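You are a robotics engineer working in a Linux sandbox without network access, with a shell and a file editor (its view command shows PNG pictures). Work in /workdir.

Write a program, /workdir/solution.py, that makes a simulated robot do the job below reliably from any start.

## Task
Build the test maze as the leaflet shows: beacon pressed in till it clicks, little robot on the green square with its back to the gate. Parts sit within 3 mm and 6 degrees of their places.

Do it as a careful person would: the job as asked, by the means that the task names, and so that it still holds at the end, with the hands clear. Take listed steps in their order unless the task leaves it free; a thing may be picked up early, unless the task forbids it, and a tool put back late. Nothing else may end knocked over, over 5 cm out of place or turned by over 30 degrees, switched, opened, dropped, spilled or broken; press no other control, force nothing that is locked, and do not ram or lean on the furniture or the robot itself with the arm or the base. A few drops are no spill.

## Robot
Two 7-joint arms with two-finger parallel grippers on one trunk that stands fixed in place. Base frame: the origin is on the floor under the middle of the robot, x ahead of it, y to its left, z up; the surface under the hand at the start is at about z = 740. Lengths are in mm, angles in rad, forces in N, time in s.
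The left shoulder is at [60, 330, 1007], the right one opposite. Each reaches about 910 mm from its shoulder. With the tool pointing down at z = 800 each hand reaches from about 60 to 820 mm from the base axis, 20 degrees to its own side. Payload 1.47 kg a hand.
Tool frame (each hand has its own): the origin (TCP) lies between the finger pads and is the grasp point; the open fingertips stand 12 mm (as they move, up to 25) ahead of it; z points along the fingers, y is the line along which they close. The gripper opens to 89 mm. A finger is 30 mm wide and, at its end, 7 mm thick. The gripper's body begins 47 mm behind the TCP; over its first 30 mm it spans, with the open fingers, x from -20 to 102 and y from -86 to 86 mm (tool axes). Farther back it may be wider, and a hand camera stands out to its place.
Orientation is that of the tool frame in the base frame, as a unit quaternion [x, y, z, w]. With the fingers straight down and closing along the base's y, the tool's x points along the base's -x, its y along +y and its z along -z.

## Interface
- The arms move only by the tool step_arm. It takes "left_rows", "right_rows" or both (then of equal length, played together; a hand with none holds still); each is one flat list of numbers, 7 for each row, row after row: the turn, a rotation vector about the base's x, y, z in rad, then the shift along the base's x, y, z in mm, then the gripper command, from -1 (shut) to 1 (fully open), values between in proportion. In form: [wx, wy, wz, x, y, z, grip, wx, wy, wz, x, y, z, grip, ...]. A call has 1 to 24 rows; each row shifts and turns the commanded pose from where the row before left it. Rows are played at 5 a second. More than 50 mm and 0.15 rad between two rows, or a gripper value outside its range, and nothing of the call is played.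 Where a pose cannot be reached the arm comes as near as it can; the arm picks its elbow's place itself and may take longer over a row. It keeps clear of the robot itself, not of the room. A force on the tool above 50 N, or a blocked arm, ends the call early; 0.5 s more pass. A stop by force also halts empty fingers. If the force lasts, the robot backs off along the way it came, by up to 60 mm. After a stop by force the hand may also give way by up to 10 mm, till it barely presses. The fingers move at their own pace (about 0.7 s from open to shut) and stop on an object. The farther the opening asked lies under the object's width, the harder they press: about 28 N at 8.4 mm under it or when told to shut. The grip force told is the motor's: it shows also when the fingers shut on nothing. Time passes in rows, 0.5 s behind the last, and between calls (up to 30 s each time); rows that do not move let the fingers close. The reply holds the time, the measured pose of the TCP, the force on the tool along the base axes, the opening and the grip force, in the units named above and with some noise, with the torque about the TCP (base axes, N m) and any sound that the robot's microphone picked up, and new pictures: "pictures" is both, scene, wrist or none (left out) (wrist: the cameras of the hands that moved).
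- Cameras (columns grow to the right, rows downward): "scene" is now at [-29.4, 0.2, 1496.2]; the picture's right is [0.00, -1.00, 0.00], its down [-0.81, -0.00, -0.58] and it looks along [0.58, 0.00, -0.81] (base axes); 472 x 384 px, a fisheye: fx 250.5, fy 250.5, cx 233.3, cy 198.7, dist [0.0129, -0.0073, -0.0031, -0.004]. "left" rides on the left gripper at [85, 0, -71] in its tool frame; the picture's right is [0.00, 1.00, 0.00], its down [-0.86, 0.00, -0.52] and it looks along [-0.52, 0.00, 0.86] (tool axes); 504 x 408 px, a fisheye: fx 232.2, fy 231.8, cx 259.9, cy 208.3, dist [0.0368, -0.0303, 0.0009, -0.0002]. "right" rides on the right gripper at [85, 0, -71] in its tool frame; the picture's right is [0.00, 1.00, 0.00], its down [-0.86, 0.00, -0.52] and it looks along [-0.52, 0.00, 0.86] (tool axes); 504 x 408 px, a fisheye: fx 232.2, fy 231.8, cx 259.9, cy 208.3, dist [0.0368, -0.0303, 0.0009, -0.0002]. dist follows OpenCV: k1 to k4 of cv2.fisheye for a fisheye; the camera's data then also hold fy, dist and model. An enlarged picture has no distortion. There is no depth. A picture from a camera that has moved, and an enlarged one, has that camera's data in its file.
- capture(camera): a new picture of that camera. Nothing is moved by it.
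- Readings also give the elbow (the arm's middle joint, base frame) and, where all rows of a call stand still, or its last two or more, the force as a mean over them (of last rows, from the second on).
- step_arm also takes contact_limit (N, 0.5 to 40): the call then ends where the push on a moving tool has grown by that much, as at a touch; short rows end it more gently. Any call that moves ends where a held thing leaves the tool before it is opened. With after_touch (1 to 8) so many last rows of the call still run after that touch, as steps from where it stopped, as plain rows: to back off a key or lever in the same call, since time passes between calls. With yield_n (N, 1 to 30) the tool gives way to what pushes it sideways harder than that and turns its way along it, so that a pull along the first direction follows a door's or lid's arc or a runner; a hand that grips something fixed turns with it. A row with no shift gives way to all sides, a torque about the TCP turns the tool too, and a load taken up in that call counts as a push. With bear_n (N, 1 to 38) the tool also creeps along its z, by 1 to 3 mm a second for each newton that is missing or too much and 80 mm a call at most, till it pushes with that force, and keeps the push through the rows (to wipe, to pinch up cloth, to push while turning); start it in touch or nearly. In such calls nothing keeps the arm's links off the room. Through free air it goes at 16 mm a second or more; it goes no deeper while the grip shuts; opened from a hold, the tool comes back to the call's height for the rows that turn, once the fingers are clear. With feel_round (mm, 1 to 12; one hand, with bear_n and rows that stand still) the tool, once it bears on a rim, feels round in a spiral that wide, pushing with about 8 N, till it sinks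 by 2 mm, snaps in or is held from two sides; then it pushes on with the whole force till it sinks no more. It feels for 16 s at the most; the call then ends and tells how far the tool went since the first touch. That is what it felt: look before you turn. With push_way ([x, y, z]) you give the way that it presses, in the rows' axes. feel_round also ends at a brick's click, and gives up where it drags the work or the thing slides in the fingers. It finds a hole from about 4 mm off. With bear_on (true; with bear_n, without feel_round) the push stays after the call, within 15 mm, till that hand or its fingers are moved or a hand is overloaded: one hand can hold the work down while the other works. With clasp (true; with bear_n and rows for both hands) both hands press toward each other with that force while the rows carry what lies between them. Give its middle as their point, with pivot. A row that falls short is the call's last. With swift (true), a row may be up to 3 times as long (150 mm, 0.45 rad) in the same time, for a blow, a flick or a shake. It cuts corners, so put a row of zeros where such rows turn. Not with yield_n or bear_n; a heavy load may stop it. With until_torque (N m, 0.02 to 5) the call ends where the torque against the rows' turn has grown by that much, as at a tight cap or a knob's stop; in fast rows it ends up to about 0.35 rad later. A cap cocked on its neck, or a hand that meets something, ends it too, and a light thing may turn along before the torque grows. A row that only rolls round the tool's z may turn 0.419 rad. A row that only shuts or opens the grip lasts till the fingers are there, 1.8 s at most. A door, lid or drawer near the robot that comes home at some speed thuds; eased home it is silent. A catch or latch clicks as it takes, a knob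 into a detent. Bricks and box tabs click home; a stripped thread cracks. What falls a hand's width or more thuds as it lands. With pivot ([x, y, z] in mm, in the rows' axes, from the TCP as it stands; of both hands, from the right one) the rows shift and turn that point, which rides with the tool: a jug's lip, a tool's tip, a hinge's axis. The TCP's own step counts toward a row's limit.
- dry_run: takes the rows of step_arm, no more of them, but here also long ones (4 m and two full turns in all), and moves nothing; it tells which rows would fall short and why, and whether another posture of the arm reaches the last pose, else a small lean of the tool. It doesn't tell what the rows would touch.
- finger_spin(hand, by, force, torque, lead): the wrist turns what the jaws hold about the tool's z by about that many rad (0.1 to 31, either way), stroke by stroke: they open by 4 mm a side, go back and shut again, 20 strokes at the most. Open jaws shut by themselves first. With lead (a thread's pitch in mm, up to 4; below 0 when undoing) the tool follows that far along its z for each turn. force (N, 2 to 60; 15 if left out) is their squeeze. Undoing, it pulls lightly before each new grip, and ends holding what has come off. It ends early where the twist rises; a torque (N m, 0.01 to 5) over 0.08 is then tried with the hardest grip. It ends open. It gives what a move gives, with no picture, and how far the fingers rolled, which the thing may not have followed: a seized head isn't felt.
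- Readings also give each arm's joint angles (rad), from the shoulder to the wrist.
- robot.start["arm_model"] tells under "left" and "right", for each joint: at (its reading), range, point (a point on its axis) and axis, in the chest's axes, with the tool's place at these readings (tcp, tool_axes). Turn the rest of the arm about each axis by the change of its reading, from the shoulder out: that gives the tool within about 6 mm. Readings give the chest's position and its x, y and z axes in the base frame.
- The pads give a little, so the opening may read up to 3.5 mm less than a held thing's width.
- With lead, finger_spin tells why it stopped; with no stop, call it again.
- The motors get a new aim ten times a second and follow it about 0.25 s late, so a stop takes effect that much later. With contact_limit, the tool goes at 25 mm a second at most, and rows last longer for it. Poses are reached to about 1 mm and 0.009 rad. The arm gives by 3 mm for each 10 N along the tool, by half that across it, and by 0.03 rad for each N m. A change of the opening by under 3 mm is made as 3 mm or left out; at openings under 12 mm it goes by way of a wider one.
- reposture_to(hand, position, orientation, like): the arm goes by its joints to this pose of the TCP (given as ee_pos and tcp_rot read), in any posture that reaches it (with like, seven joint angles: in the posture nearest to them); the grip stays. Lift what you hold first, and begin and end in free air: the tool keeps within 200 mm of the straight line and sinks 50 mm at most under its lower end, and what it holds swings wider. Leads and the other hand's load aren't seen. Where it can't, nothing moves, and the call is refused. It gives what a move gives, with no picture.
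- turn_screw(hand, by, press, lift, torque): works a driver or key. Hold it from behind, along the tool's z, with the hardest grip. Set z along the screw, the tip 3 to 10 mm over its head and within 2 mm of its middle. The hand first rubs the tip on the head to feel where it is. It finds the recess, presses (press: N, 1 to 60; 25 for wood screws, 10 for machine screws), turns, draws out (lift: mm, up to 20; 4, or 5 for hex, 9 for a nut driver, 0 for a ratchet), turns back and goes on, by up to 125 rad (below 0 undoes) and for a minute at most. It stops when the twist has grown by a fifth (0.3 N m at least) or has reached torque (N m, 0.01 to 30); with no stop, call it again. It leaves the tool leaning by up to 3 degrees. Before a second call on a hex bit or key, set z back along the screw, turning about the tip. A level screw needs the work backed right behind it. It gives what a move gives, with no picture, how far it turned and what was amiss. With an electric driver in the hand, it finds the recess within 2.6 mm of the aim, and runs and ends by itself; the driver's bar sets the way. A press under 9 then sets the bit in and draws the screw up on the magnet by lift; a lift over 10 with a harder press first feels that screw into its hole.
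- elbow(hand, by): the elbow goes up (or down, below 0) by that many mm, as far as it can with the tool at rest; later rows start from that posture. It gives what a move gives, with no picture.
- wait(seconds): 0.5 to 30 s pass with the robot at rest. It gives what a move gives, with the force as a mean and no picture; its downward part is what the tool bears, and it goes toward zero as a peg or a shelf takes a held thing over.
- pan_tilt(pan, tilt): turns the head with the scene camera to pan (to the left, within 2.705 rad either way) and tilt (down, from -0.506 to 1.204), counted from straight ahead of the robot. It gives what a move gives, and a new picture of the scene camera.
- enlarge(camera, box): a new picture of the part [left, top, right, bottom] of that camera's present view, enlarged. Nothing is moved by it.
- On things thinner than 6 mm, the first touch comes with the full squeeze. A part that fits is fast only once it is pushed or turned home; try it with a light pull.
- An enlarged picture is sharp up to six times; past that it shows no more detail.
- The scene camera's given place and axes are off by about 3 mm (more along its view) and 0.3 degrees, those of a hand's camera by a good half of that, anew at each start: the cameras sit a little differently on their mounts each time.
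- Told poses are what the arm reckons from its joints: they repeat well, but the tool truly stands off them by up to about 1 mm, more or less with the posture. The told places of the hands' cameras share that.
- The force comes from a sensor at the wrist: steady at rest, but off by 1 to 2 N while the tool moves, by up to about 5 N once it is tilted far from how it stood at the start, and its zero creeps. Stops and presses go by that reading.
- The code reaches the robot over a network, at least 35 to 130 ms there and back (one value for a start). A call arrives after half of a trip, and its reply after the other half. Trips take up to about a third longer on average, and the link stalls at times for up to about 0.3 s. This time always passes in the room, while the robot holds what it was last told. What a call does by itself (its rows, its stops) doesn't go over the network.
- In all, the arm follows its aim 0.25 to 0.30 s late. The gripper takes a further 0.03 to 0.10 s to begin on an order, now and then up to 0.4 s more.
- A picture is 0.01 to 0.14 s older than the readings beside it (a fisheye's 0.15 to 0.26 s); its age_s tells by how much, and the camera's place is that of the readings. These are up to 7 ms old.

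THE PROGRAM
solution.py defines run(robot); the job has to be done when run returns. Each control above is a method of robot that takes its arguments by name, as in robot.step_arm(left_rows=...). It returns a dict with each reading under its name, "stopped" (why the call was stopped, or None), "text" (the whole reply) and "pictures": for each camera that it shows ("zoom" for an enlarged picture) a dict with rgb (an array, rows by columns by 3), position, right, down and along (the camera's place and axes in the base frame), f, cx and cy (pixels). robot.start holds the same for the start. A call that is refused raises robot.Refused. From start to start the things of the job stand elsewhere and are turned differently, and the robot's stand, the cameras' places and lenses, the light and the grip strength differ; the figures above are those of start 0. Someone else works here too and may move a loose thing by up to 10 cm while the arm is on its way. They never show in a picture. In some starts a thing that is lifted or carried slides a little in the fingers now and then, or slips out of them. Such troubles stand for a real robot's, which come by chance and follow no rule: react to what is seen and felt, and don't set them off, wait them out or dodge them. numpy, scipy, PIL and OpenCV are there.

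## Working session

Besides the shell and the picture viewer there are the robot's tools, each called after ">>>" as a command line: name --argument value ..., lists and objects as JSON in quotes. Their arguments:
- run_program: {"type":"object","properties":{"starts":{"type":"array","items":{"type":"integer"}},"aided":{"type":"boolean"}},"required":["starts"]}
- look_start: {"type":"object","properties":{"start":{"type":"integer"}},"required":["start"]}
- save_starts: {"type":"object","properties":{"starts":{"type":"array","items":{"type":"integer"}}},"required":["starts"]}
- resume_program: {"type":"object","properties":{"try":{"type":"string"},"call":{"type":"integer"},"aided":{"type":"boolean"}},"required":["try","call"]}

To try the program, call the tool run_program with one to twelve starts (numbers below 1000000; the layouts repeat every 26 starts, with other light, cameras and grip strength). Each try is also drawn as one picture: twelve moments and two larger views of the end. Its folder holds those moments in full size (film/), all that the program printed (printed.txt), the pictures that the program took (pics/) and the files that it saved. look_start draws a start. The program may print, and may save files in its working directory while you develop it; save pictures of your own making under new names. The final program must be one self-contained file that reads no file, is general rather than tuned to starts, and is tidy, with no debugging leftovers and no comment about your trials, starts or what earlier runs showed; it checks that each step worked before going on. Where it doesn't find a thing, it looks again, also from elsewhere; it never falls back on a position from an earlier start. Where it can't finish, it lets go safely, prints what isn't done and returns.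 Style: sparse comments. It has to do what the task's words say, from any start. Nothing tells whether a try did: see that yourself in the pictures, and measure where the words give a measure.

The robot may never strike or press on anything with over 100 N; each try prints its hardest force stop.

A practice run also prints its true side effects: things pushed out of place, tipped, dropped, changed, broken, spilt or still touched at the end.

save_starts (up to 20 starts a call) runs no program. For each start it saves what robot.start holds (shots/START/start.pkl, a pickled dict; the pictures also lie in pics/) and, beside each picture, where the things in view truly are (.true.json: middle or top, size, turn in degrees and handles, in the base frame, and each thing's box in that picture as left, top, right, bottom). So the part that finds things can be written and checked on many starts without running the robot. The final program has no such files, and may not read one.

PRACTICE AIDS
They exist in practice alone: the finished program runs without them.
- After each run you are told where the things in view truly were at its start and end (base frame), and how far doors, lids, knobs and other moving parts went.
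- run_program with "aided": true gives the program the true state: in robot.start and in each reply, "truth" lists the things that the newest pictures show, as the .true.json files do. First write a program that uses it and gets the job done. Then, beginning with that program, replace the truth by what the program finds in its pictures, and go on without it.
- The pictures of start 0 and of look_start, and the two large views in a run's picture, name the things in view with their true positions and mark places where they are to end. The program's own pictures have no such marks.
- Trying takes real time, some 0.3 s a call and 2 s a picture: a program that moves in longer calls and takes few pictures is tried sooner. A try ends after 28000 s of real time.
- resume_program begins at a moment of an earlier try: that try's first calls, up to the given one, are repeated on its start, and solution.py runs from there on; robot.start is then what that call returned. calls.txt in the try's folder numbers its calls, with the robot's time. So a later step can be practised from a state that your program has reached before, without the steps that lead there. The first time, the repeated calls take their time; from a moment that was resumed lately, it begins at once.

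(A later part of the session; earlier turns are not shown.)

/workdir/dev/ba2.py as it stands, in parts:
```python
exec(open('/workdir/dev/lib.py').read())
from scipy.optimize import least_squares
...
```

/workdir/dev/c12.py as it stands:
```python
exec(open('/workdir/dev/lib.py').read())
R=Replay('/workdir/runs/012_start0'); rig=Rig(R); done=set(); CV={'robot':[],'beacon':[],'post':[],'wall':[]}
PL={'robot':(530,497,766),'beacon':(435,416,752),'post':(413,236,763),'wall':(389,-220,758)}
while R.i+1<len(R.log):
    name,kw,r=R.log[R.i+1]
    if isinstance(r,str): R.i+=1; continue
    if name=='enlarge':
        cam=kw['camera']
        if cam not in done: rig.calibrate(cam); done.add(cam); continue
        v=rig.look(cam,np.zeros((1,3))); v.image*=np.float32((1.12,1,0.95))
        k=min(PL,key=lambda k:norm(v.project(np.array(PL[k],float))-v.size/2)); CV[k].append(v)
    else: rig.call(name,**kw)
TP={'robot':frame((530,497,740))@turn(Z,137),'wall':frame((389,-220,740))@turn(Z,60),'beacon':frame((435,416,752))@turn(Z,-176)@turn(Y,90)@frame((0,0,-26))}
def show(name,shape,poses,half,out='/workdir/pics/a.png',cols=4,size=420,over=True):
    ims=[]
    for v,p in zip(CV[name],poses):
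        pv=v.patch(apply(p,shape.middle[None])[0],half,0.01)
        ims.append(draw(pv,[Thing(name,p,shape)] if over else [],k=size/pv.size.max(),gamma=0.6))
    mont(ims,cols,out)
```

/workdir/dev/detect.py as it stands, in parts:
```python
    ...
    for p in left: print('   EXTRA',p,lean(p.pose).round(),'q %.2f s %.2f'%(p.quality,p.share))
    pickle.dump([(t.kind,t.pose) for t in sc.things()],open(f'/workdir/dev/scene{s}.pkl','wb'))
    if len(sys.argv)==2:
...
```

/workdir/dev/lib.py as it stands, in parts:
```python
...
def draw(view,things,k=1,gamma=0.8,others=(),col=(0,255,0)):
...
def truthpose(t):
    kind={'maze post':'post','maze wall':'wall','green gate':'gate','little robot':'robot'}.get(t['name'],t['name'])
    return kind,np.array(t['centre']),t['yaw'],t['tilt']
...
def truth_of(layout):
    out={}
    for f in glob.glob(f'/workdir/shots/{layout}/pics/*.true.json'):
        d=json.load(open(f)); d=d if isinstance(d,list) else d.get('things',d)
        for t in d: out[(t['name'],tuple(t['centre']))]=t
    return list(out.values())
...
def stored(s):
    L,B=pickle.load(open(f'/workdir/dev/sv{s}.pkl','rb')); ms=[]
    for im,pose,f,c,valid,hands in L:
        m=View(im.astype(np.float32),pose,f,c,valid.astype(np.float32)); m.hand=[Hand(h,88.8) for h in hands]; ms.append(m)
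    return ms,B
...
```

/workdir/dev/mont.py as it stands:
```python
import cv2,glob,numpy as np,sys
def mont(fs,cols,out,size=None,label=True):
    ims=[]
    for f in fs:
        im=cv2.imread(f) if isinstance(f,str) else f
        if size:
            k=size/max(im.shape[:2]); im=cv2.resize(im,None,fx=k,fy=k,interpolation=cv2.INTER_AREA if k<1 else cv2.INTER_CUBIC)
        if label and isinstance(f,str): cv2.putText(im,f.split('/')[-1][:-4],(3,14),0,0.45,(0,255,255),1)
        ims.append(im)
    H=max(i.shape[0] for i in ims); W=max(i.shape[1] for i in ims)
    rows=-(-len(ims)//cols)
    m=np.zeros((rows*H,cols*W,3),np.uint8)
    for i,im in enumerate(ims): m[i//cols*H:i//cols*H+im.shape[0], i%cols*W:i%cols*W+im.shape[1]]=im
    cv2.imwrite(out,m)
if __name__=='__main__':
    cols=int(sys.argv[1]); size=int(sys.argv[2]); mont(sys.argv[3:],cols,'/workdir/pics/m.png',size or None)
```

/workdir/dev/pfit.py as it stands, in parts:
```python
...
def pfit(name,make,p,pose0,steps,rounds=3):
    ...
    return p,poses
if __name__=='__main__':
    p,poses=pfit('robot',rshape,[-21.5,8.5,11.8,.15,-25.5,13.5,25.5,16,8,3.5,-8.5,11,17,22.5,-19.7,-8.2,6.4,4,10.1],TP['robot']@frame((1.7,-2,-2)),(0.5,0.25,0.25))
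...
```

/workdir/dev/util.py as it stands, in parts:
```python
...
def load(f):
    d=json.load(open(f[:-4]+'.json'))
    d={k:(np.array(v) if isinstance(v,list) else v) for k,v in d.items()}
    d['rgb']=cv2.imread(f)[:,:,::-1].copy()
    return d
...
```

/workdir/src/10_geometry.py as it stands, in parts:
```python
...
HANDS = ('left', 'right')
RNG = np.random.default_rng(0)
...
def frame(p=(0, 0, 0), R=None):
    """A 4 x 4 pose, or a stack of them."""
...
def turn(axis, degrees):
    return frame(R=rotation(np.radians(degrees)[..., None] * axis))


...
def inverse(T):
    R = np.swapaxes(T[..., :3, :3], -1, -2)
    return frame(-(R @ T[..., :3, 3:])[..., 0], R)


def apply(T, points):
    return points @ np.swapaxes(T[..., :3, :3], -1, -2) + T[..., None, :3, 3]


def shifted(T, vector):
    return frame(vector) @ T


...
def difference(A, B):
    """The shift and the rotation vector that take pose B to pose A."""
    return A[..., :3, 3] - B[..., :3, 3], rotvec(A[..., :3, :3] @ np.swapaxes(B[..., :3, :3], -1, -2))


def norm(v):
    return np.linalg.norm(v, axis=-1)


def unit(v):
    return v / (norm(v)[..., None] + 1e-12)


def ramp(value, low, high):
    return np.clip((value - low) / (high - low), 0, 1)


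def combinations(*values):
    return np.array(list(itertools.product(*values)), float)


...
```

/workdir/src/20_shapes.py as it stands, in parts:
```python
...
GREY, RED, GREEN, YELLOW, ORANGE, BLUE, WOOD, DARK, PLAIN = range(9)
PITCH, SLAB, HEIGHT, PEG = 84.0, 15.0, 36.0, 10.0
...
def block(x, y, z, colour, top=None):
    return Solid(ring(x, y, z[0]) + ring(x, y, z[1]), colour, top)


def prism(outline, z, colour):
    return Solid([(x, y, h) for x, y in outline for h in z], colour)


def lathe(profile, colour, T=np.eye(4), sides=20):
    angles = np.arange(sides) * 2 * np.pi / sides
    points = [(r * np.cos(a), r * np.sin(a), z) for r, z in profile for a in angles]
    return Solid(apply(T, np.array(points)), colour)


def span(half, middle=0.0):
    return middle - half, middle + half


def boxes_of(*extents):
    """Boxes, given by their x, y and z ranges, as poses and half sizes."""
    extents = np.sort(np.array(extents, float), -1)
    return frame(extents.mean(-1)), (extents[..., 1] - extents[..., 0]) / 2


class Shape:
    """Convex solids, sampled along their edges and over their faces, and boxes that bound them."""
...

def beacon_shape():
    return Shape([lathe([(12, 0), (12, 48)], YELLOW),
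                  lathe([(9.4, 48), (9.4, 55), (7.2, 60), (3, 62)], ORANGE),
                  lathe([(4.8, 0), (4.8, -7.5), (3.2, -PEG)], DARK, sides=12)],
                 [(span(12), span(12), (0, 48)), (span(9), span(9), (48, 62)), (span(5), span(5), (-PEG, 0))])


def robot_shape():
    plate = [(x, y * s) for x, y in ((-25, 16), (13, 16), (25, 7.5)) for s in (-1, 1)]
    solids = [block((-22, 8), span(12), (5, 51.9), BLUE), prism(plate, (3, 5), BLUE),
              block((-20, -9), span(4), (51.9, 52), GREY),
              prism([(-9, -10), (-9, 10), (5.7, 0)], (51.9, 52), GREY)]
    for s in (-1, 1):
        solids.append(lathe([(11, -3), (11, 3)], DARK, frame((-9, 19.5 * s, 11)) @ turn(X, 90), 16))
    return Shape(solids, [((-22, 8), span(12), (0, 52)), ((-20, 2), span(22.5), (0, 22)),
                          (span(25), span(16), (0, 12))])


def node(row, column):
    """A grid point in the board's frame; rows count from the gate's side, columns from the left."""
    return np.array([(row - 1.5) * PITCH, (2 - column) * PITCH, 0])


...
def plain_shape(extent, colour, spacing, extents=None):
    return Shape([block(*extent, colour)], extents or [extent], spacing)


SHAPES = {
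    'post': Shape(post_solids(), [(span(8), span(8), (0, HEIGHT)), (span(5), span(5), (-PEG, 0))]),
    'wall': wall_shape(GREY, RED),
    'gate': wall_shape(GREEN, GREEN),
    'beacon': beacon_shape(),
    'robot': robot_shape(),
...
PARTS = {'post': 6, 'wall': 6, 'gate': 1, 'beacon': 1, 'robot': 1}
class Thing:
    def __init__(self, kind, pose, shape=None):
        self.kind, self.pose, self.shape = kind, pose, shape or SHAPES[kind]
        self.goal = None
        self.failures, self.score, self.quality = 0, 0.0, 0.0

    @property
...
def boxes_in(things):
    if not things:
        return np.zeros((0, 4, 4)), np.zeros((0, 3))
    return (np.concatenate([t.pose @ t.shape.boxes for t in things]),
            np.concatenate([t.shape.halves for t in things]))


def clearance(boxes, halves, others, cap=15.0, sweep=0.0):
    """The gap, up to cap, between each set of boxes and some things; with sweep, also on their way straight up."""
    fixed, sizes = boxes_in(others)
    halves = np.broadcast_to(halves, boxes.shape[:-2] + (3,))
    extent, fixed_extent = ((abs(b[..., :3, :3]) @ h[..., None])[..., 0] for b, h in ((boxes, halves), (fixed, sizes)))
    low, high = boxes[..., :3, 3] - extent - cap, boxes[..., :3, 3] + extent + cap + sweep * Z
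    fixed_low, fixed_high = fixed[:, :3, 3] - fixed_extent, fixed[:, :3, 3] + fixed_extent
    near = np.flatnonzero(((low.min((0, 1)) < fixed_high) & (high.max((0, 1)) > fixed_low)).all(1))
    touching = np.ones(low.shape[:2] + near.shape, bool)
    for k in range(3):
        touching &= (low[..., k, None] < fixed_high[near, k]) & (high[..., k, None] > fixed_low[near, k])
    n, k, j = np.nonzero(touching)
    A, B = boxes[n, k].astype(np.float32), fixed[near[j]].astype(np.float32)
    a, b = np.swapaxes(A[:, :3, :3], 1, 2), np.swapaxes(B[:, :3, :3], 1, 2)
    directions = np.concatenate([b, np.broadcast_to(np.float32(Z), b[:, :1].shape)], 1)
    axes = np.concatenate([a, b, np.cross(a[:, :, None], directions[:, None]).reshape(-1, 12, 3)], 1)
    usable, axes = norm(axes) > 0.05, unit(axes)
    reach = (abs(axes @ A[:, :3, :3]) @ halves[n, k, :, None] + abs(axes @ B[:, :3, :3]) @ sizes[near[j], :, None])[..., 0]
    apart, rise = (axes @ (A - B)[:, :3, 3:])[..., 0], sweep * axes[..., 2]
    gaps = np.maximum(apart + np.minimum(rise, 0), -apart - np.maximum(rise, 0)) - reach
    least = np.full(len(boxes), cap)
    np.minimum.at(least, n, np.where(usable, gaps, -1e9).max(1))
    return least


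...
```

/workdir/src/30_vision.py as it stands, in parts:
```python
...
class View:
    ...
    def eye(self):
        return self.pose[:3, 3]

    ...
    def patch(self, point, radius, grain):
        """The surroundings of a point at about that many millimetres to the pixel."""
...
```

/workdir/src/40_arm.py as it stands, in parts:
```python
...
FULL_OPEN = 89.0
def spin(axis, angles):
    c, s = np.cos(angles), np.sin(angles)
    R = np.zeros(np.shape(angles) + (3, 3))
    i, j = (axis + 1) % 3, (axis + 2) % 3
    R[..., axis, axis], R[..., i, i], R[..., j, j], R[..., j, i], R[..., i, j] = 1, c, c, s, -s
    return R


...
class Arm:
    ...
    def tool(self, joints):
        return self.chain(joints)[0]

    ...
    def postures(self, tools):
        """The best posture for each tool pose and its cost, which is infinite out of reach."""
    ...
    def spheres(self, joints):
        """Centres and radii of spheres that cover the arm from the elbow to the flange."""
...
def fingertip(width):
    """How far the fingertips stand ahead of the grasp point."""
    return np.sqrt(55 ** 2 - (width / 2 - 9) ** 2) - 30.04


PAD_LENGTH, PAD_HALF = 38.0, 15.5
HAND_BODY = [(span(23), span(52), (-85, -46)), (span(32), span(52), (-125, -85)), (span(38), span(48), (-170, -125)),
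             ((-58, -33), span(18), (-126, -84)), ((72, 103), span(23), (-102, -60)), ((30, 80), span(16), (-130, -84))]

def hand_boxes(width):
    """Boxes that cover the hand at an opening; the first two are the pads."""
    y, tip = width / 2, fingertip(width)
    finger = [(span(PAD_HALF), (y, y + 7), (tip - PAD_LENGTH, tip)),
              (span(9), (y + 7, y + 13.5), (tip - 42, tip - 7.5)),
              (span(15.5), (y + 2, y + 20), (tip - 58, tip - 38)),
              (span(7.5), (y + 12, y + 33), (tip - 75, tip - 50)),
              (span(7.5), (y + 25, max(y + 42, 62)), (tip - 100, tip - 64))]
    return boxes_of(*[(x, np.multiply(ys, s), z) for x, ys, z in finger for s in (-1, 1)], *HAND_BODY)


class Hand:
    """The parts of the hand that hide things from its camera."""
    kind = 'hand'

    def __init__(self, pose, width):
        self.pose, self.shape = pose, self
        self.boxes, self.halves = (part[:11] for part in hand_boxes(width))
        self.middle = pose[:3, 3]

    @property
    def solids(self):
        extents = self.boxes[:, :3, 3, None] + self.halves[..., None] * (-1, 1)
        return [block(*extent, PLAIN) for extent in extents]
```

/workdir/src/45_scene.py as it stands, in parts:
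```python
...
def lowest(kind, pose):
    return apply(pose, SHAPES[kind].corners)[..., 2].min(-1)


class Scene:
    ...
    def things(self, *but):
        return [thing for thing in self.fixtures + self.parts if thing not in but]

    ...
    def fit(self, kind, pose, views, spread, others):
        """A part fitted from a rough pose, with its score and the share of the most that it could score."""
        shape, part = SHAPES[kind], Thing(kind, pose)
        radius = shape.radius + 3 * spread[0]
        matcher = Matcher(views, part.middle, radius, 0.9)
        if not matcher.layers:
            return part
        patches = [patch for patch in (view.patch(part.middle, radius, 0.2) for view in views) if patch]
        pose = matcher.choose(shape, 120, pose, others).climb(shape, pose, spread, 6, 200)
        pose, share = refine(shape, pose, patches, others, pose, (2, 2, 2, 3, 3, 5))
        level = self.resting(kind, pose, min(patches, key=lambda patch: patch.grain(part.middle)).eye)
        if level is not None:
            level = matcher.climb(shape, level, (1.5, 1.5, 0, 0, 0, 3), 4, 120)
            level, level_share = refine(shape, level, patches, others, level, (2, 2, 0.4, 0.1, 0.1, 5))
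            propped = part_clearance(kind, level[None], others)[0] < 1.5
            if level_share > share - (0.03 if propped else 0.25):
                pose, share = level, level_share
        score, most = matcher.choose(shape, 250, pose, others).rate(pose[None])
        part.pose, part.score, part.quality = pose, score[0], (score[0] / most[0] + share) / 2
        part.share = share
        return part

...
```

View /workdir/pics/b.png

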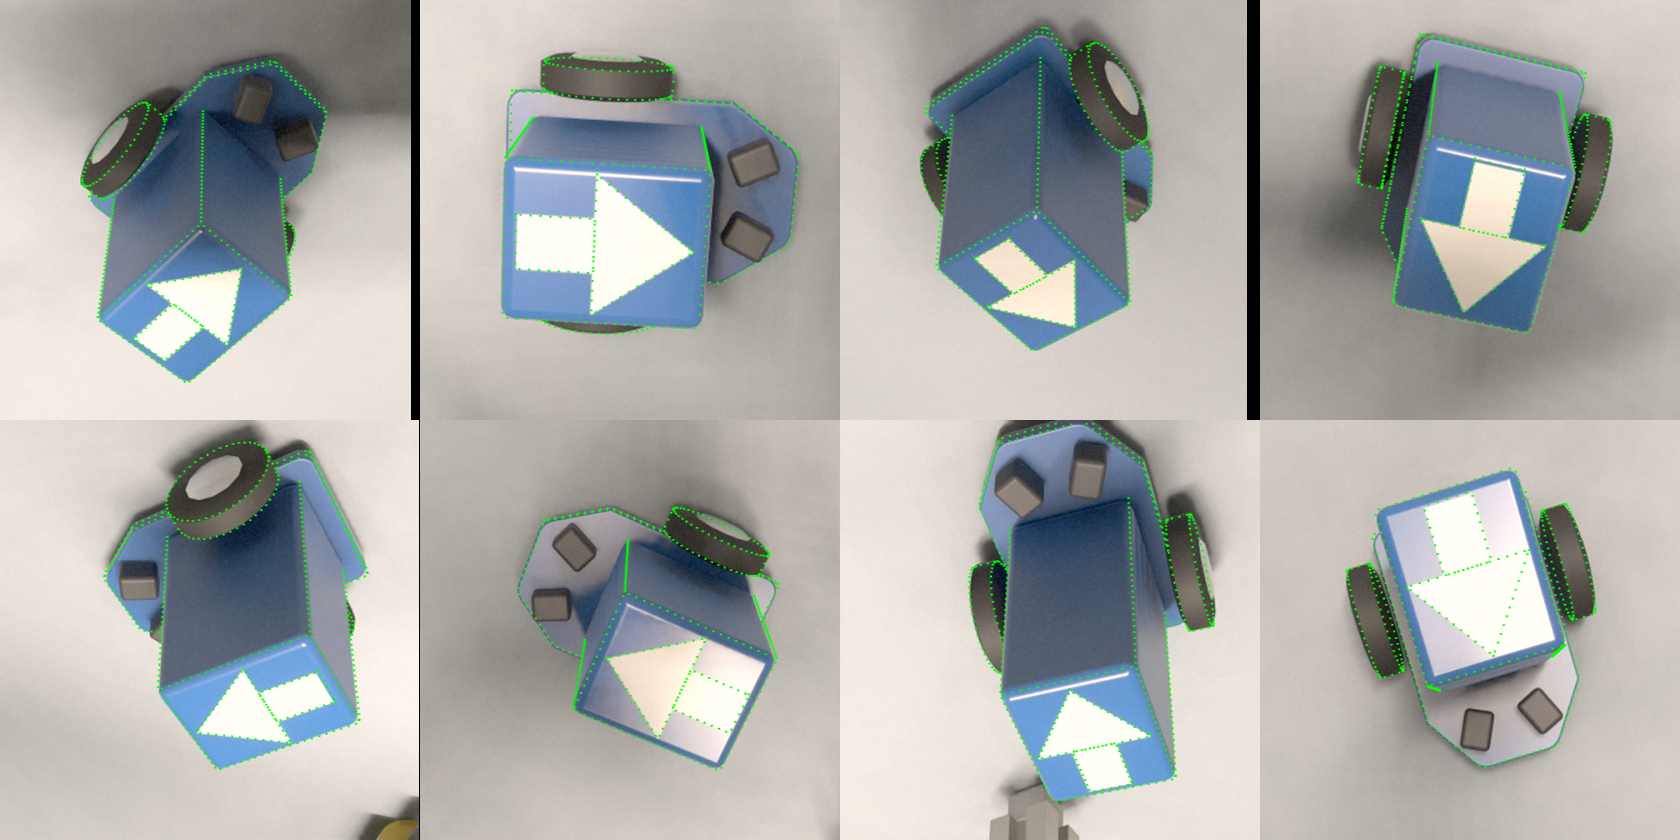

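```bash
cd /workdir && cat > dev/pfit2.py <<'EOF'
src=open('/workdir/dev/pfit.py').read().split("if __name__")[0]; exec(src)
def bshape(p):
    r,h,c,dr,z1,r2,z2,r3,z3,pr,pz,pr2,pe=p
    return Shape([lathe([(r-c,0),(r,c),(r,h-c),(r-c,h)],YELLOW),lathe([(dr,h),(dr,z1),(r2,z2),(r3,z3)],ORANGE),lathe([(pr,0),(pr,-pz),(pr2,-pe)],DARK,sides=12)],[(span(12), span(12), (0, 48))],1.5)
p,poses=pfit('beacon',bshape,[12,47.5,.8,9.4,55,7.2,60,3,62,4.8,7.5,3.2,10],TP['beacon'],(0.5,0.25,0.25))
show('beacon',bshape(p),poses,40,out='pics/b.png',size=380)
EOF
time python3 dev/pfit2.py
```

```text
0.5 -0.787 [12.0, 47.0, 0.8, 9.4, 55.5, 7.2, 60.0, 4.0, 62.0, 4.8, 7.5, 2.7, 10.0]
0.25 -0.795 [12.0, 47.0, 0.8, 9.4, 55.25, 7.2, 60.0, 4.0, 62.0, 4.8, 7.5, 2.7, 10.0]
0.25 -0.796 [12.0, 47.0, 0.8, 9.4, 55.0, 7.2, 60.0, 3.75, 62.0, 4.8, 7.5, 2.7, 10.0]
real	0m9.719s
user	0m9.602s
sys	0m0.224s
```

View /workdir/pics/b.png

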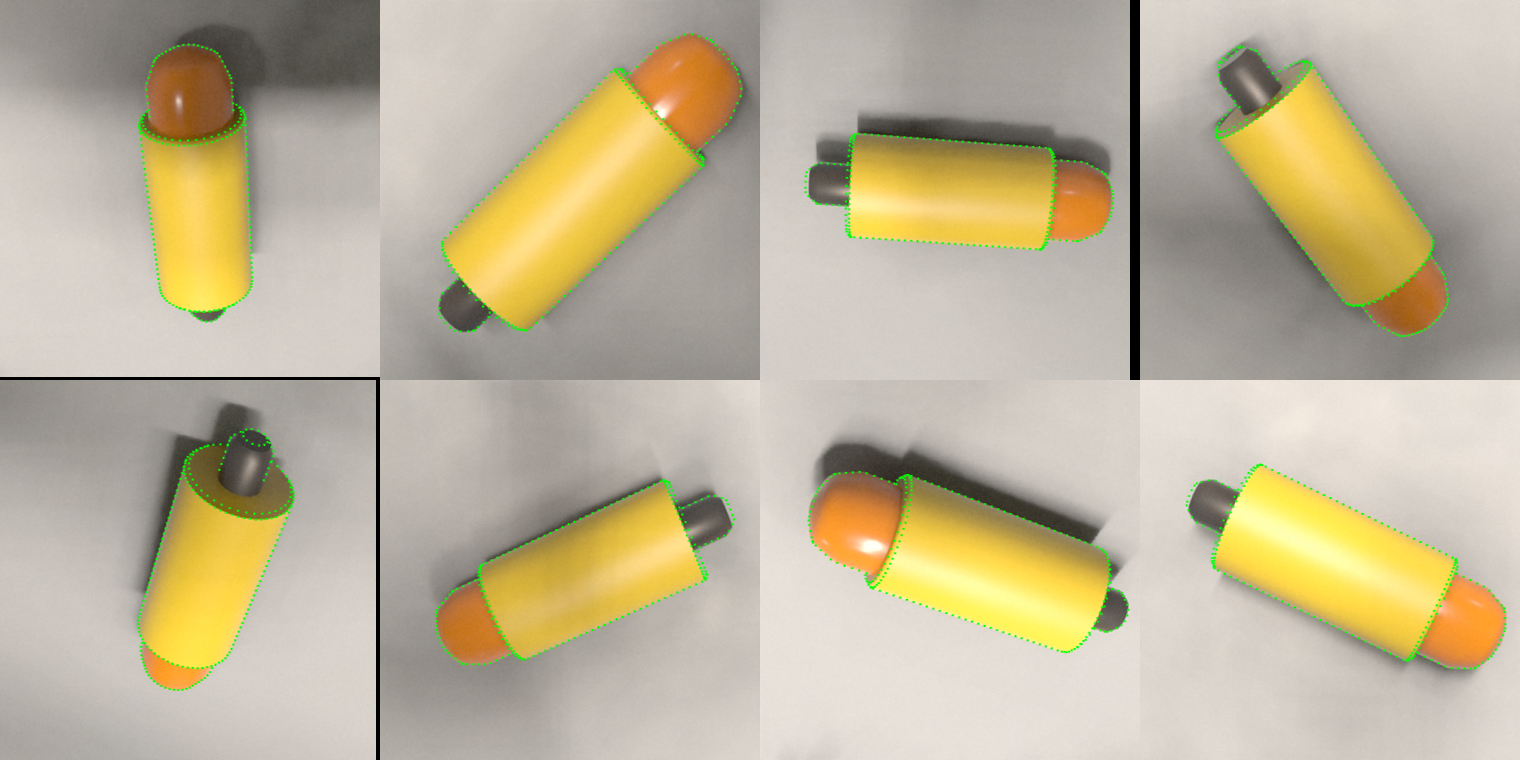

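```bash
cd /workdir && python3 - <<'EOF'
import re
p='src/20_shapes.py'; s=open(p).read()
a=s.index('def beacon_shape'); b=s.index('def node(')
s=s[:a]+'''def beacon_shape():
    return Shape([lathe([(12, 0), (12, 46.8), (11.3, 47.5)], YELLOW),
                  lathe([(9.4, 47.5), (9.4, 55.3), (7.2, 60.2), (3.7, 62.2)], ORANGE),
                  lathe([(4.8, 0), (4.8, -7.3), (3, -9.8)], DARK, sides=12)],
                 [(span(12), span(12), (0, 47.5)), (span(9), span(9), (47.5, 62)), (span(5), span(5), (-PEG, 0))])


def robot_shape():
    plate = [(x, y * s) for x, y in ((-25.5, 16), (13.7, 16), (25.5, 8)) for s in (-1, 1)]
    solids = [block((-21.5, 8.2), span(11.8), (5, 51.2), BLUE), prism(plate, (3.4, 5), BLUE),
              block((-19.7, -8.2), span(4), (51.2, 52), GREY),
              prism([(-8.2, -10.3), (-8.2, 10.3), (6.4, 0)], (51.2, 52), GREY)]
    for s in (-1, 1):
        solids.append(lathe([(11, -2.3), (11, 2.3)], DARK, frame((-8.5, 19.7 * s, 11)) @ turn(X, 90), 16))
        solids.append(block(span(3, 17.5), span(2.3, 6.6 * s), (5, 9), DARK))
    return Shape(solids, [((-21.7, 8.3), span(12), (0, 52)), (span(11, -8.5), span(22.5), (0, 22)),
                          (span(25.5), span(16), (0, 9))])


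'''+s[b:]
a=s.index('def clearance(')
s=s[:a]+'''def clearance(boxes, halves, others, cap=10.0, sweep=(0, 0, 0)):
    """The gap, up to cap, between each set of boxes and some things, all along a straight sweep."""
    least = np.full(len(boxes), cap)
    if not len(boxes):
        return least
    fixed, sizes = boxes_in(others)
    halves, sweep = np.broadcast_to(halves, boxes.shape[:-2] + (3,)), np.broadcast_to(sweep, (len(boxes), 3))
    extent, fixed_extent = ((abs(b[..., :3, :3]) @ h[..., None])[..., 0] for b, h in ((boxes, halves), (fixed, sizes)))
    low = boxes[..., :3, 3] - extent - cap + np.minimum(sweep, 0)[:, None]
    high = boxes[..., :3, 3] + extent + cap + np.maximum(sweep, 0)[:, None]
    fixed_low, fixed_high = fixed[:, :3, 3] - fixed_extent, fixed[:, :3, 3] + fixed_extent
    for j in np.flatnonzero(((low.min((0, 1)) < fixed_high) & (high.max((0, 1)) > fixed_low)).all(1)):
        n, k = np.nonzero(((low < fixed_high[j]) & (high > fixed_low[j])).all(2) & (least > -6)[:, None])
        A, way = inverse(fixed[j]) @ boxes[n, k], sweep[n] @ fixed[j, :3, :3]
        gaps = separation(A, halves[n, k], sizes[j], way, np.eye(3))
        close = gaps < cap
        n, k, A, way = n[close], k[close], A[close], way[close]
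        own = np.swapaxes(A[:, :3, :3], 1, 2)
        edges = np.concatenate([np.broadcast_to(np.eye(3), own.shape), unit(way)[:, None]], 1)
        axes = np.concatenate([own, np.cross(own[:, :, None], edges[:, None]).reshape(-1, 12, 3)], 1)
        np.minimum.at(least, n, np.maximum(gaps[close], separation(A, halves[n, k], sizes[j], way, axes)))
    return least


def separation(boxes, halves, size, sweep, axes):
    """The widest gap along any of the axes between swept boxes and a box about the origin."""
    usable, axes = norm(axes) > 0.05, unit(axes)
    reach = (abs(axes @ boxes[:, :3, :3]) @ halves[..., None])[..., 0] + abs(axes) @ size
    apart, way = (axes @ boxes[:, :3, 3:])[..., 0], (axes @ sweep[..., None])[..., 0]
    return np.where(usable, np.maximum(apart + np.minimum(way, 0), -apart - np.maximum(way, 0)) - reach, -1e9).max(1)


def part_clearance(kind, poses, others, **options):
    return clearance(poses[:, None] @ SHAPES[kind].boxes, SHAPES[kind].halves, others, **options)


def distance(points, things):
    """How far each point is from the nearest of some things."""
    least = np.full(points.shape[:-1], 1e4)
    for box, half in zip(*boxes_in(things)):
        least = np.minimum(least, norm(np.maximum(abs((points - box[:3, 3]) @ box[:3, :3]) - half, 0)))
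    return least


def bottoms(boxes, halves):
    return boxes[..., 2, 3] - (abs(boxes[..., 2, :3]) * halves).sum(-1)


'''
s=s.replace('''        self.goal = None
        self.failures, self.score, self.quality = 0, 0.0, 0.0
''','''        self.goal, self.misses = None, []
        self.score, self.quality = 0.0, 0.0
''')
open(p,'w').write(s)
p='src/40_arm.py'; s=open(p).read()
a=s.index('def hand_boxes'); b=s.index('class Hand:')
s=s[:a]+'''def hand_boxes(width, gap=0.0):
    """Boxes that cover the hand while each finger goes from a width out by a gap; the first two are the pads."""
    near, far = width / 2, min(width / 2 + gap, FULL_OPEN / 2)
    front, back = fingertip(2 * near), fingertip(2 * far)
    finger = [(span(PAD_HALF), (near, far + 7), (back - PAD_LENGTH, front)),
              (span(9), (near + 7, far + 13.5), (back - 42, front - 7.5)),
              (span(15.5), (near + 2, far + 20), (back - 58, front - 38)),
              (span(7.5), (near + 12, far + 33), (back - 75, front - 50)),
              (span(7.5), (near + 25, max(far + 42, 62)), (back - 100, front - 64))]
    return boxes_of(*[(x, np.multiply(ys, s), z) for x, ys, z in finger for s in (-1, 1)], *HAND_BODY)


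'''+s[b:]
open(p,'w').write(s)
EOF
cat > src/60_plan.py <<'EOF'
# ---------------------------------------------------------------- choosing grasps and places

WALL_FACES = [(frame((0, 0, 18)), 10, (33, 18), 0), (frame((0, 0, 18)) @ turn(X, 90), 36, (33, 5), 0.3),
              (frame((0, 0, 19)) @ turn(Z, 90), 74, (2, 16), 0.8)]
# Where the pads can take each part: a frame whose y is the closing line, the width, the half sizes, a cost.
FACES = {
    'post': [(frame((0, 0, 18)) @ turn(Z, a), 16, (8, 18), 0) for a in (0, 90)],
    'wall': WALL_FACES,
    'gate': WALL_FACES,
    'beacon': [(frame((0, 0, 23.5)) @ turn(Z, a), 24, (1, 23), 0) for a in range(0, 180, 15)]
    + [(frame((0, 0, 26.2)) @ turn(X, 90), 72, (2, 2), 3)],
    'robot': [(frame((-6.7, 0, 37)), 24, (14, 14), 0), (frame((-6.7, 0, 31)) @ turn(Z, 90), 30, (11, 20), 0.2)],
}
SYMMETRY = {'post': 4, 'wall': 2, 'gate': 2, 'beacon': 12, 'robot': 1}
LYING = {'post': [turn(Y, 90)], 'wall': [turn(X, 90), turn(X, -90)], 'gate': [turn(X, 90), turn(X, -90)],
         'beacon': [turn(Y, 90)], 'robot': []}
TRUNK = Thing('trunk', np.eye(4), plain_shape(((-200, 110), span(200), (0, 1560)), PLAIN, 500))
GOOD_MOVE, EXTRA_MOVE, CLEAR_HEIGHT = 7.0, 3.0, 105.0


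class Batch:
    """Arrays of equal length that are filtered together."""

    def __init__(self, **arrays):
        self.__dict__.update(arrays)

    def __getitem__(self, index):
        return Batch(**{name: array[index] for name, array in vars(self).items()})

    def __len__(self):
        return len(self.cost)

    def feasible(self):
        return self[np.isfinite(self.cost)]

    def thinned(self, count):
        """A sample that favours the cheap ones."""
        return self[np.argsort(self.cost - 3 * np.log(RNG.random(len(self))) * RNG.random(len(self)))[:count]]

    def best_of(self, groups):
        order = np.argsort(self.cost)
        return self[order[np.sort(np.unique(groups[order], return_index=True)[1])]]

    @staticmethod
    def joined(batches):
        return Batch(**{name: np.concatenate([getattr(b, name) for b in batches]) for name in vars(batches[0])})


def unless(fine, cost):
    return np.where(fine, cost, np.inf)


def way_up(tools):
    """The steepest direction in the plane of the pads."""
    return unit(Z - tools[..., 2:3, 1] * tools[..., :3, 1])


def face_grasps(kind, pose, index):
    """Tool poses that take a part by one pair of faces, with a cost for how weakly they hold it."""
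    local, width, halves, penalty = FACES[kind][index]
    face = pose @ local
    grid = combinations(*(np.linspace(-h, h, max(2, round(h / 1.3) + 1)) for h in halves))
    heights = (2, 3.5, 5.5, 8, 11, 14, 18, 22, 26, 30, 35, 40, 46)
    batches = []
    for sign, tilt in itertools.product((1, -1), range(-35, 76, 5)):
        up = way_up(face)
        across = np.cross(up, sign * face[:3, 1])
        R = np.array([across, sign * face[:3, 1], -up]).T @ spin(1, np.radians(tilt))
        points = grid @ face[:3, [0, 2]].T
        low = ((apply(pose, SHAPES[kind].corners) - face[:3, 3]) @ up).min() + 15 * abs(R[:, 0] @ up)
        reach = np.ceil((abs(points @ across).max() + 8) / 4) * 4
        tips = combinations(np.arange(-reach, reach + 1, 4), heights) @ [across, up] + low * up
        x, z = ((points @ R[:, k]) - (tips @ R[:, k])[:, None] for k in (0, 2))
        depth = np.minimum(15 - abs(x), np.minimum(-z, 34 + z))
        keep = depth.max(1) > 3.5
        tips, depth = tips[keep], depth[keep]
        shares = (depth > 0) / (depth > 0).sum(1, keepdims=True)
        middles = shares @ points
        spread = np.sqrt(np.maximum(shares @ (points ** 2).sum(1) - (middles ** 2).sum(1), 0))
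        cost = (penalty + 1.5 * ramp(depth.max(1), 13, 3) ** 2 + 2 * ramp(spread, 9, 2) ** 2 + 0.04 * norm(middles)
                + 0.5 * (tilt / 60) ** 2 + 3 * face[2, 1] ** 2)
        batches.append(Batch(tool=frame(face[:3, 3] + tips - fingertip(width) * R[:, 2], R), cost=cost,
                             width=np.full(len(cost), width), family=np.full(len(cost), 1000 * index + 200 * sign + tilt)))
    return Batch.joined(batches)


class Move:
    """One hand takes a part with a grasp (the tool's pose in the part's frame) and sets it down at a target."""

    def __init__(self, hand, grasp, width, target, cost):
        self.hand, self.grasp, self.width, self.target, self.cost = hand, grasp, width, target, cost


class Planner:
    def __init__(self, arms, scene, parked):
        self.arms, self.scene = arms, scene
        self.idle = {}
        for hand, other in zip(HANDS, HANDS[::-1]):
            centres, radii = arms[other].spheres(parked[other])
            extents = [[span(0.8 * r, c) for c in centre] for centre, r in zip(centres, radii)]
            extents.append([span(h, c) for c, h in zip(arms[other].tool(parked[other])[:3, 3] + 70 * Z, (95, 105, 95))])
            self.idle[hand] = Thing('arm', np.eye(4), Shape([block(*extents[0], PLAIN)], extents, 100))

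    def arm_clearance(self, hand, joints, others):
        centres, radii = self.arms[hand].spheres(joints)
        gaps = np.minimum(distance(centres, others + [TRUNK, self.idle[hand]]), centres[..., 2] - self.scene.table)
        return (gaps - radii).min(-1)

    def reach(self, hand, tools, others):
        """A posture for each tool pose, and its cost."""
        if not len(tools):
            return np.zeros((0, 7)), np.zeros(0)
        joints, cost = self.arms[hand].postures(tools)
        gaps = self.arm_clearance(hand, joints, others)
        return joints, unless(gaps > 5, 0.6 * cost + 2 * ramp(gaps, 35, 5) ** 2)

    def table_cost(self, tools, width):
        boxes, halves = hand_boxes(width)
        gaps = bottoms(tools[:, None] @ boxes, halves) - self.scene.table
        pads, body = gaps[:, :4].min(1), gaps[:, 4:].min(1)
        return unless((pads > 1) & (body > 3), 0.3 * ramp(pads, 5, 1) + 2 * ramp(body, 12, 3) ** 2)

    def room(self, tools, width, others, gaps):
        """For each tool pose the best gap to leave beside the part, and the cost of the room there and above."""
        best, cost, todo = np.zeros(len(tools)), np.full(len(tools), np.inf), np.arange(len(tools))
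        for gap, penalty in gaps:
            todo = todo[cost[todo] > penalty]
            boxes, halves = hand_boxes(width, gap)
            free = clearance(tools[todo, None] @ boxes, halves, others, 8.0, 110 * way_up(tools[todo]))
            trial = unless(free > 1, penalty + 4 * ramp(free, 8, 1) ** 2)
            better = trial < cost[todo]
            best[todo[better]], cost[todo[better]] = gap, trial[better]
            todo = todo[free > gaps[-1][0] - gap - 1]
        return best, cost

    def picks(self, part, others):
        """The grasps that can take a part where it is, each with its cost for either hand."""
        faces, batches = FACES[part.kind], []
        usable = [i for i, face in enumerate(faces) if abs((part.pose @ face[0])[2, 1]) < 0.75]
        for index in usable:
            width, batch = faces[index][1], face_grasps(part.kind, part.pose, index)
            batch.cost += self.table_cost(batch.tool, width)
            batch = batch.feasible().thinned(5000 // len(usable))
            boxes, halves = hand_boxes(width + 3)
            palm = boxes_of((span(16), span(width / 2), (-60, fingertip(width) - 42)))
            fits = clearance(batch.tool[:, None] @ np.vstack([boxes, palm[0]]), np.vstack([halves, palm[1]]), [part], 2.0)
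            batch = batch[fits > 1]
            batch.cost += self.room(batch.tool, width, others, OPEN_GAPS)[1]
            batches.append(batch.feasible())
        picks = Batch.joined(batches)
        for missed in part.misses:
            picks.cost += 3 * (norm(difference(picks.tool, missed)[1]) < 0.4) if len(picks) else 0
        picks.cost += 4 * (part_clearance(part.kind, shifted(part.pose, 6 * Z)[None], others, sweep=80 * Z) < -2.5)
        picks.grasp = inverse(part.pose) @ picks.tool
        leaders = picks.best_of(picks.family)
        order = np.argsort(leaders.family)
        leader = order[np.searchsorted(leaders.family[order], picks.family)]
        picks.ease = np.stack([self.reach(hand, leaders.tool, others)[1][leader] for hand in HANDS], 1)
        return picks[np.isfinite(picks.ease).any(1)]

    def moves(self, kind, picks, targets, others, final):
        """The best move to each target that has one, cheapest first."""
        i, t = np.nonzero(targets[:, 2, :3] @ picks.grasp[:, :3, 2].T < -0.22)[::-1]
        pairs = Batch(pick=i, target=t, cost=picks.cost[i] + picks.ease[i].min(1)).thinned(60000)
        tools, widths = targets[pairs.target] @ picks.grasp[pairs.pick], picks.width[pairs.pick]
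        pairs.cost += 0.5 * (np.arccos(-tools[:, 2, 2].clip(-1, 1)) / 1.05) ** 2 + 3 * tools[:, 2, 1] ** 2
        if final:
            pairs.cost += unless(widths < 31, 2 * ramp(tools[:, 2, 0], 0.3, 0.9))
        for width in np.unique(widths):
            pairs.cost[widths == width] += self.table_cost(tools[widths == width], width)
        pairs = pairs.feasible().thinned(5000)
        tools, widths = targets[pairs.target] @ picks.grasp[pairs.pick], picks.width[pairs.pick]
        for width in np.unique(widths):
            pairs.cost[widths == width] += self.room(tools[widths == width], width, others, RELEASE_GAPS)[1]
        pairs = pairs.feasible()
        pairs = pairs.best_of(picks.family[pairs.pick] * len(targets) + pairs.target)[:1200]
        options = []
        for k in range(len(HANDS)):
            option = pairs[np.isfinite(picks.ease[pairs.pick, k])]
            ease = picks.ease[option.pick]
            option.cost += ease[:, k] - ease.min(1)
            option.cost += self.reach(HANDS[k], targets[option.target] @ picks.grasp[option.pick], others)[1]
            option.hand = np.full(len(option), k)
            options.append(option.feasible())
        best = Batch.joined(options)
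        best = best.best_of(best.target)
        return [Move(HANDS[k], picks.grasp[i], picks.width[i], targets[t], cost)
                for k, i, t, cost in zip(best.hand, best.pick, best.target, best.cost)]

    def spots(self, kind, rests, others):
        """Resting poses in open places on the table."""
        grid = combinations(np.arange(350, 720, 25), np.arange(-450, 451, 25), [self.scene.table + 8])
        free = distance(grid, others)
        cost = unless(free > 48, 3 * ramp(free, 120, 48) ** 2 + norm((grid[:, :2] - (420, 0)) * (1, 0.6)) / 200)
        chosen = []
        while np.isfinite(cost).any() and len(chosen) < 6:
            chosen.append(grid[cost.argmin()])
            cost[norm(grid - chosen[-1]) < 130] = np.inf
        poses = [frame(spot) @ turn(Z, yaw) @ rest @ frame(-SHAPES[kind].middle)
                 for spot in chosen for rest in rests for yaw in np.arange(0, 360, 30) + RNG.uniform(0, 30)]
        return np.array([shifted(pose, (self.scene.table - lowest(kind, pose)) * Z) for pose in poses]).reshape(-1, 4, 4)

    def set_asides(self, kind, picks, others, upright):
        rests = LYING[kind] if not upright else [np.eye(4)] * (kind != 'beacon')
        return self.moves(kind, picks, self.spots(kind, rests, others), others, False)

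    def route(self, part, place, others, stops=2):
        """The cheapest series of moves found that brings a part to its place, and its cost."""
        kind, picks = part.kind, self.picks(part, others)
        targets = place @ turn(Z, np.arange(SYMMETRY[kind]) * 360 / SYMMETRY[kind])
        best = self.moves(kind, picks, targets, others, True)[:1]
        cost = best[0].cost if best else np.inf
        for upright, further in ((True, 0), (False, 0), (False, 1))[:3 if stops > 1 else stops]:
            if cost < GOOD_MOVE or (further and cost < 3 * GOOD_MOVE):
                break
            found = 0
            for move in self.set_asides(kind, picks, others, upright)[:12]:
                if move.cost + EXTRA_MOVE + 1 > cost or found > 1:
                    break
                rest, rest_cost = self.route(Thing(kind, move.target), place, others, further)
                found += bool(rest)
                if move.cost + EXTRA_MOVE + rest_cost < cost:
                    best, cost = [move] + rest, move.cost + EXTRA_MOVE + rest_cost
        return best, cost


OPEN_GAPS = ((8, 0), (5, 0.4), (3, 1.5))
RELEASE_GAPS = ((5, 0), (3, 0.3), (2, 0.8))


EOF
sed -i 's/part.share = share/part.share = share/' src/45_scene.py
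time python3 dev/detect.py 0 1 2 3 4 5 6 2>&1 > /tmp/d1.txt & python3 dev/detect.py 7 8 9 10 11 12 > /tmp/d2.txt; wait; cat /tmp/d1.txt /tmp/d2.txt | cut -c1-150
```

```text
0 t 4.2 15.0 [-638  619] [('leaf', 191.0, 120.0, -3.1), ('wall', -1.0, -301.0, 0.1), ('post', -16.0, 300.0, -0.0)]
   off post [562. 420. 763.] [-0.9 -2.1 -0.4] lean 0.0 0 q 0.46 s 0.47
   EXTRA wall at [980, -63, 745] 90.0 q 0.88 s 0.91
1 t 4.2 32.8 [-628  634] [('leaf', 186.0, 27.0, 2.8), ('wall', -1.0, -300.0, 0.1), ('post', -16.0, 300.0, 0.0)]
   off wall [ 895. -265.  758.] [-3.   1.2  1.5] lean 0.0 0 q 0.80 s 0.79
2 t 3.8 20.7 [-641  630] [('leaf', 192.0, 58.0, -0.5), ('wall', -2.0, -301.0, -0.1), ('post', -16.0, 300.0, 0.1)]
3 t 2.5 15.8 [-592  633] [('leaf', 182.0, 30.0, -0.5), ('wall', -2.0, -301.0, 0.0), ('post', -16.0, 300.0, -0.0)]
4 t 4.6 16.0 [-633  589] [('leaf', 196.0, -0.0, 0.1), ('wall', -1.0, -300.0, 0.3), ('post', -16.0, 300.0, 0.0)]
   MISSING post [778. 123. 763.] -138.0 0
   off post [316. 286. 763.] [-1.4 -1.4 -0. ] lean 0.0 0 q 0.40 s 0.48
   EXTRA beacon at [777, 50, 752] 90.0 q 0.65 s 0.68
5 t 2.2 10.7 [-636  637] [('leaf', 196.0, 16.0, 1.8), ('wall', -1.0, -300.0, 0.2), ('post', -16.0, 300.0, -0.0)]
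   off post [397.  54. 763.] [-0.8 -1.9 -0.2] lean 0.0 0 q 0.34 s 0.42
6 t 2.4 11.9 [-538  640] [('leaf', 182.0, 45.0, -0.0), ('wall', -1.0, -300.0, 0.1), ('post', -16.0, 300.0, -0.0)]
   off post [717. 298. 763.] [-2.4 -1.9 -0. ] lean 2.1 0 q 0.38 s 0.36
   off gate [ 416. -160.  758.] [-11.6   0.1  -0.2] lean 0.2 0 q 0.42 s 0.49
7 t 4.6 15.2 [-588  648] [('leaf', 198.0, 69.0, -0.1), ('wall', -1.0, -300.0, 0.0), ('post', -16.0, 300.0, -0.0)]
   off post [553. 448. 763.] [-2.1  1.6 -0.1] lean 0.0 0 q 0.40 s 0.38
   off post [640. 457. 763.] [-0.4 -0.6 -0.3] lean 0.0 0 q 0.43 s 0.43
   off robot [790. 406. 766.] [ 1.7 11.5 -0.2] lean 0.1 0 q 0.32 s 0.22
8 t 4.7 15.5 [-636  633] [('leaf', 196.0, -0.0, 0.0), ('wall', -1.0, -300.0, 0.1), ('post', -16.0, 300.0, -0.0)]
   off post [407. -20. 763.] [-4.5 -1.1 -0.2] lean 0.0 0 q 0.43 s 0.49
9 t 3.5 24.8 [-634  592] [('leaf', 182.0, 45.0, -0.4), ('wall', -2.0, -300.0, 0.1), ('post', -16.0, 300.0, -0.0)]
   off post [376. 324. 763.] [-3.5  1.3  0.1] lean 0.0 0 q 0.38 s 0.47
   off post [396.  21. 763.] [-1.1  1.1 -0. ] lean 0.0 0 q 0.37 s 0.45
10 t 4.2 14.0 [-629  638] [('leaf', 199.0, 3.0, 1.2), ('wall', -2.0, -301.0, -0.0), ('post', -16.0, 300.0, -0.0)]
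   off post [463. 442. 763.] [-2.4 -1.1  0.2] lean 0.0 0 q 0.34 s 0.33
11 t 3.5 14.5 [-638  540] [('leaf', 190.0, -22.0, 3.5), ('wall', -1.0, -300.0, 0.1), ('post', -16.0, 300.0, 0.0)]
   off post [759. 115. 763.] [-1.6  1.5  0.1] lean 0.0 0 q 0.40 s 0.40
   off robot [375. -21. 766.] [ 4.5 -1.2  0. ] lean 0.2 0 q 0.36 s 0.35
12 t 2.8 14.2 [-592  627] [('leaf', 192.0, 46.0, -2.3), ('wall', -1.0, -301.0, 0.1), ('post', -16.0, 300.0, -0.0)]
   off robot [326. 179. 766.] [ -3.5  -2.8 -10.9] lean 117.7 0 q 0.30 s 0.21
real	2m4.785s
user	2m6.695s
sys	0m2.366s
```

```bash
cd /workdir && python3 - <<'EOF'
exec(open('/workdir/dev/lib.py').read())
import collections
for s in range(13):
    sc=pickle.load(open(f'dev/scene{s}.pkl','rb'))
    print(s,dict(collections.Counter(k for k,_ in sc if k in PARTS)),sum(truthpose(t)[0] in PARTS for t in truth_of(s)))
ms,B=stored(0); sc=[Thing(k,p) for k,p in pickle.load(open('dev/scene0.pkl','rb'))]
print(B[:3,3])
ims=[draw(m.patch(np.array([960,-63,745.]),130,0.5),sc,k=1.3) for m in ms if m.patch(np.array([960,-63,745.]),130,0.5)]
mont(ims,3,'pics/a.png')
EOF
```

```text
0 {'robot': 1, 'beacon': 1, 'gate': 1, 'wall': 7, 'post': 6} 15
1 {'gate': 1, 'robot': 1, 'beacon': 1, 'wall': 6, 'post': 6} 15
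2 {'robot': 1, 'beacon': 1, 'gate': 1, 'wall': 6, 'post': 6} 15
3 {'beacon': 1, 'gate': 1, 'robot': 1, 'wall': 6, 'post': 6} 15
4 {'robot': 1, 'gate': 1, 'beacon': 1, 'wall': 6, 'post': 5} 14
5 {'robot': 1, 'gate': 1, 'beacon': 1, 'wall': 6, 'post': 6} 15
6 {'robot': 1, 'beacon': 1, 'gate': 1, 'wall': 6, 'post': 6} 15
7 {'robot': 1, 'gate': 1, 'beacon': 1, 'wall': 6, 'post': 6} 15
8 {'beacon': 1, 'robot': 1, 'gate': 1, 'wall': 6, 'post': 6} 15
9 {'robot': 1, 'beacon': 1, 'gate': 1, 'wall': 6, 'post': 6} 15
10 {'robot': 1, 'gate': 1, 'beacon': 1, 'wall': 6, 'post': 6} 15
11 {'gate': 1, 'robot': 1, 'beacon': 1, 'wall': 6, 'post': 6} 15
12 {'beacon': 1, 'gate': 1, 'robot': 1, 'wall': 6, 'post': 6} 15
[615.   0. 755.]
```

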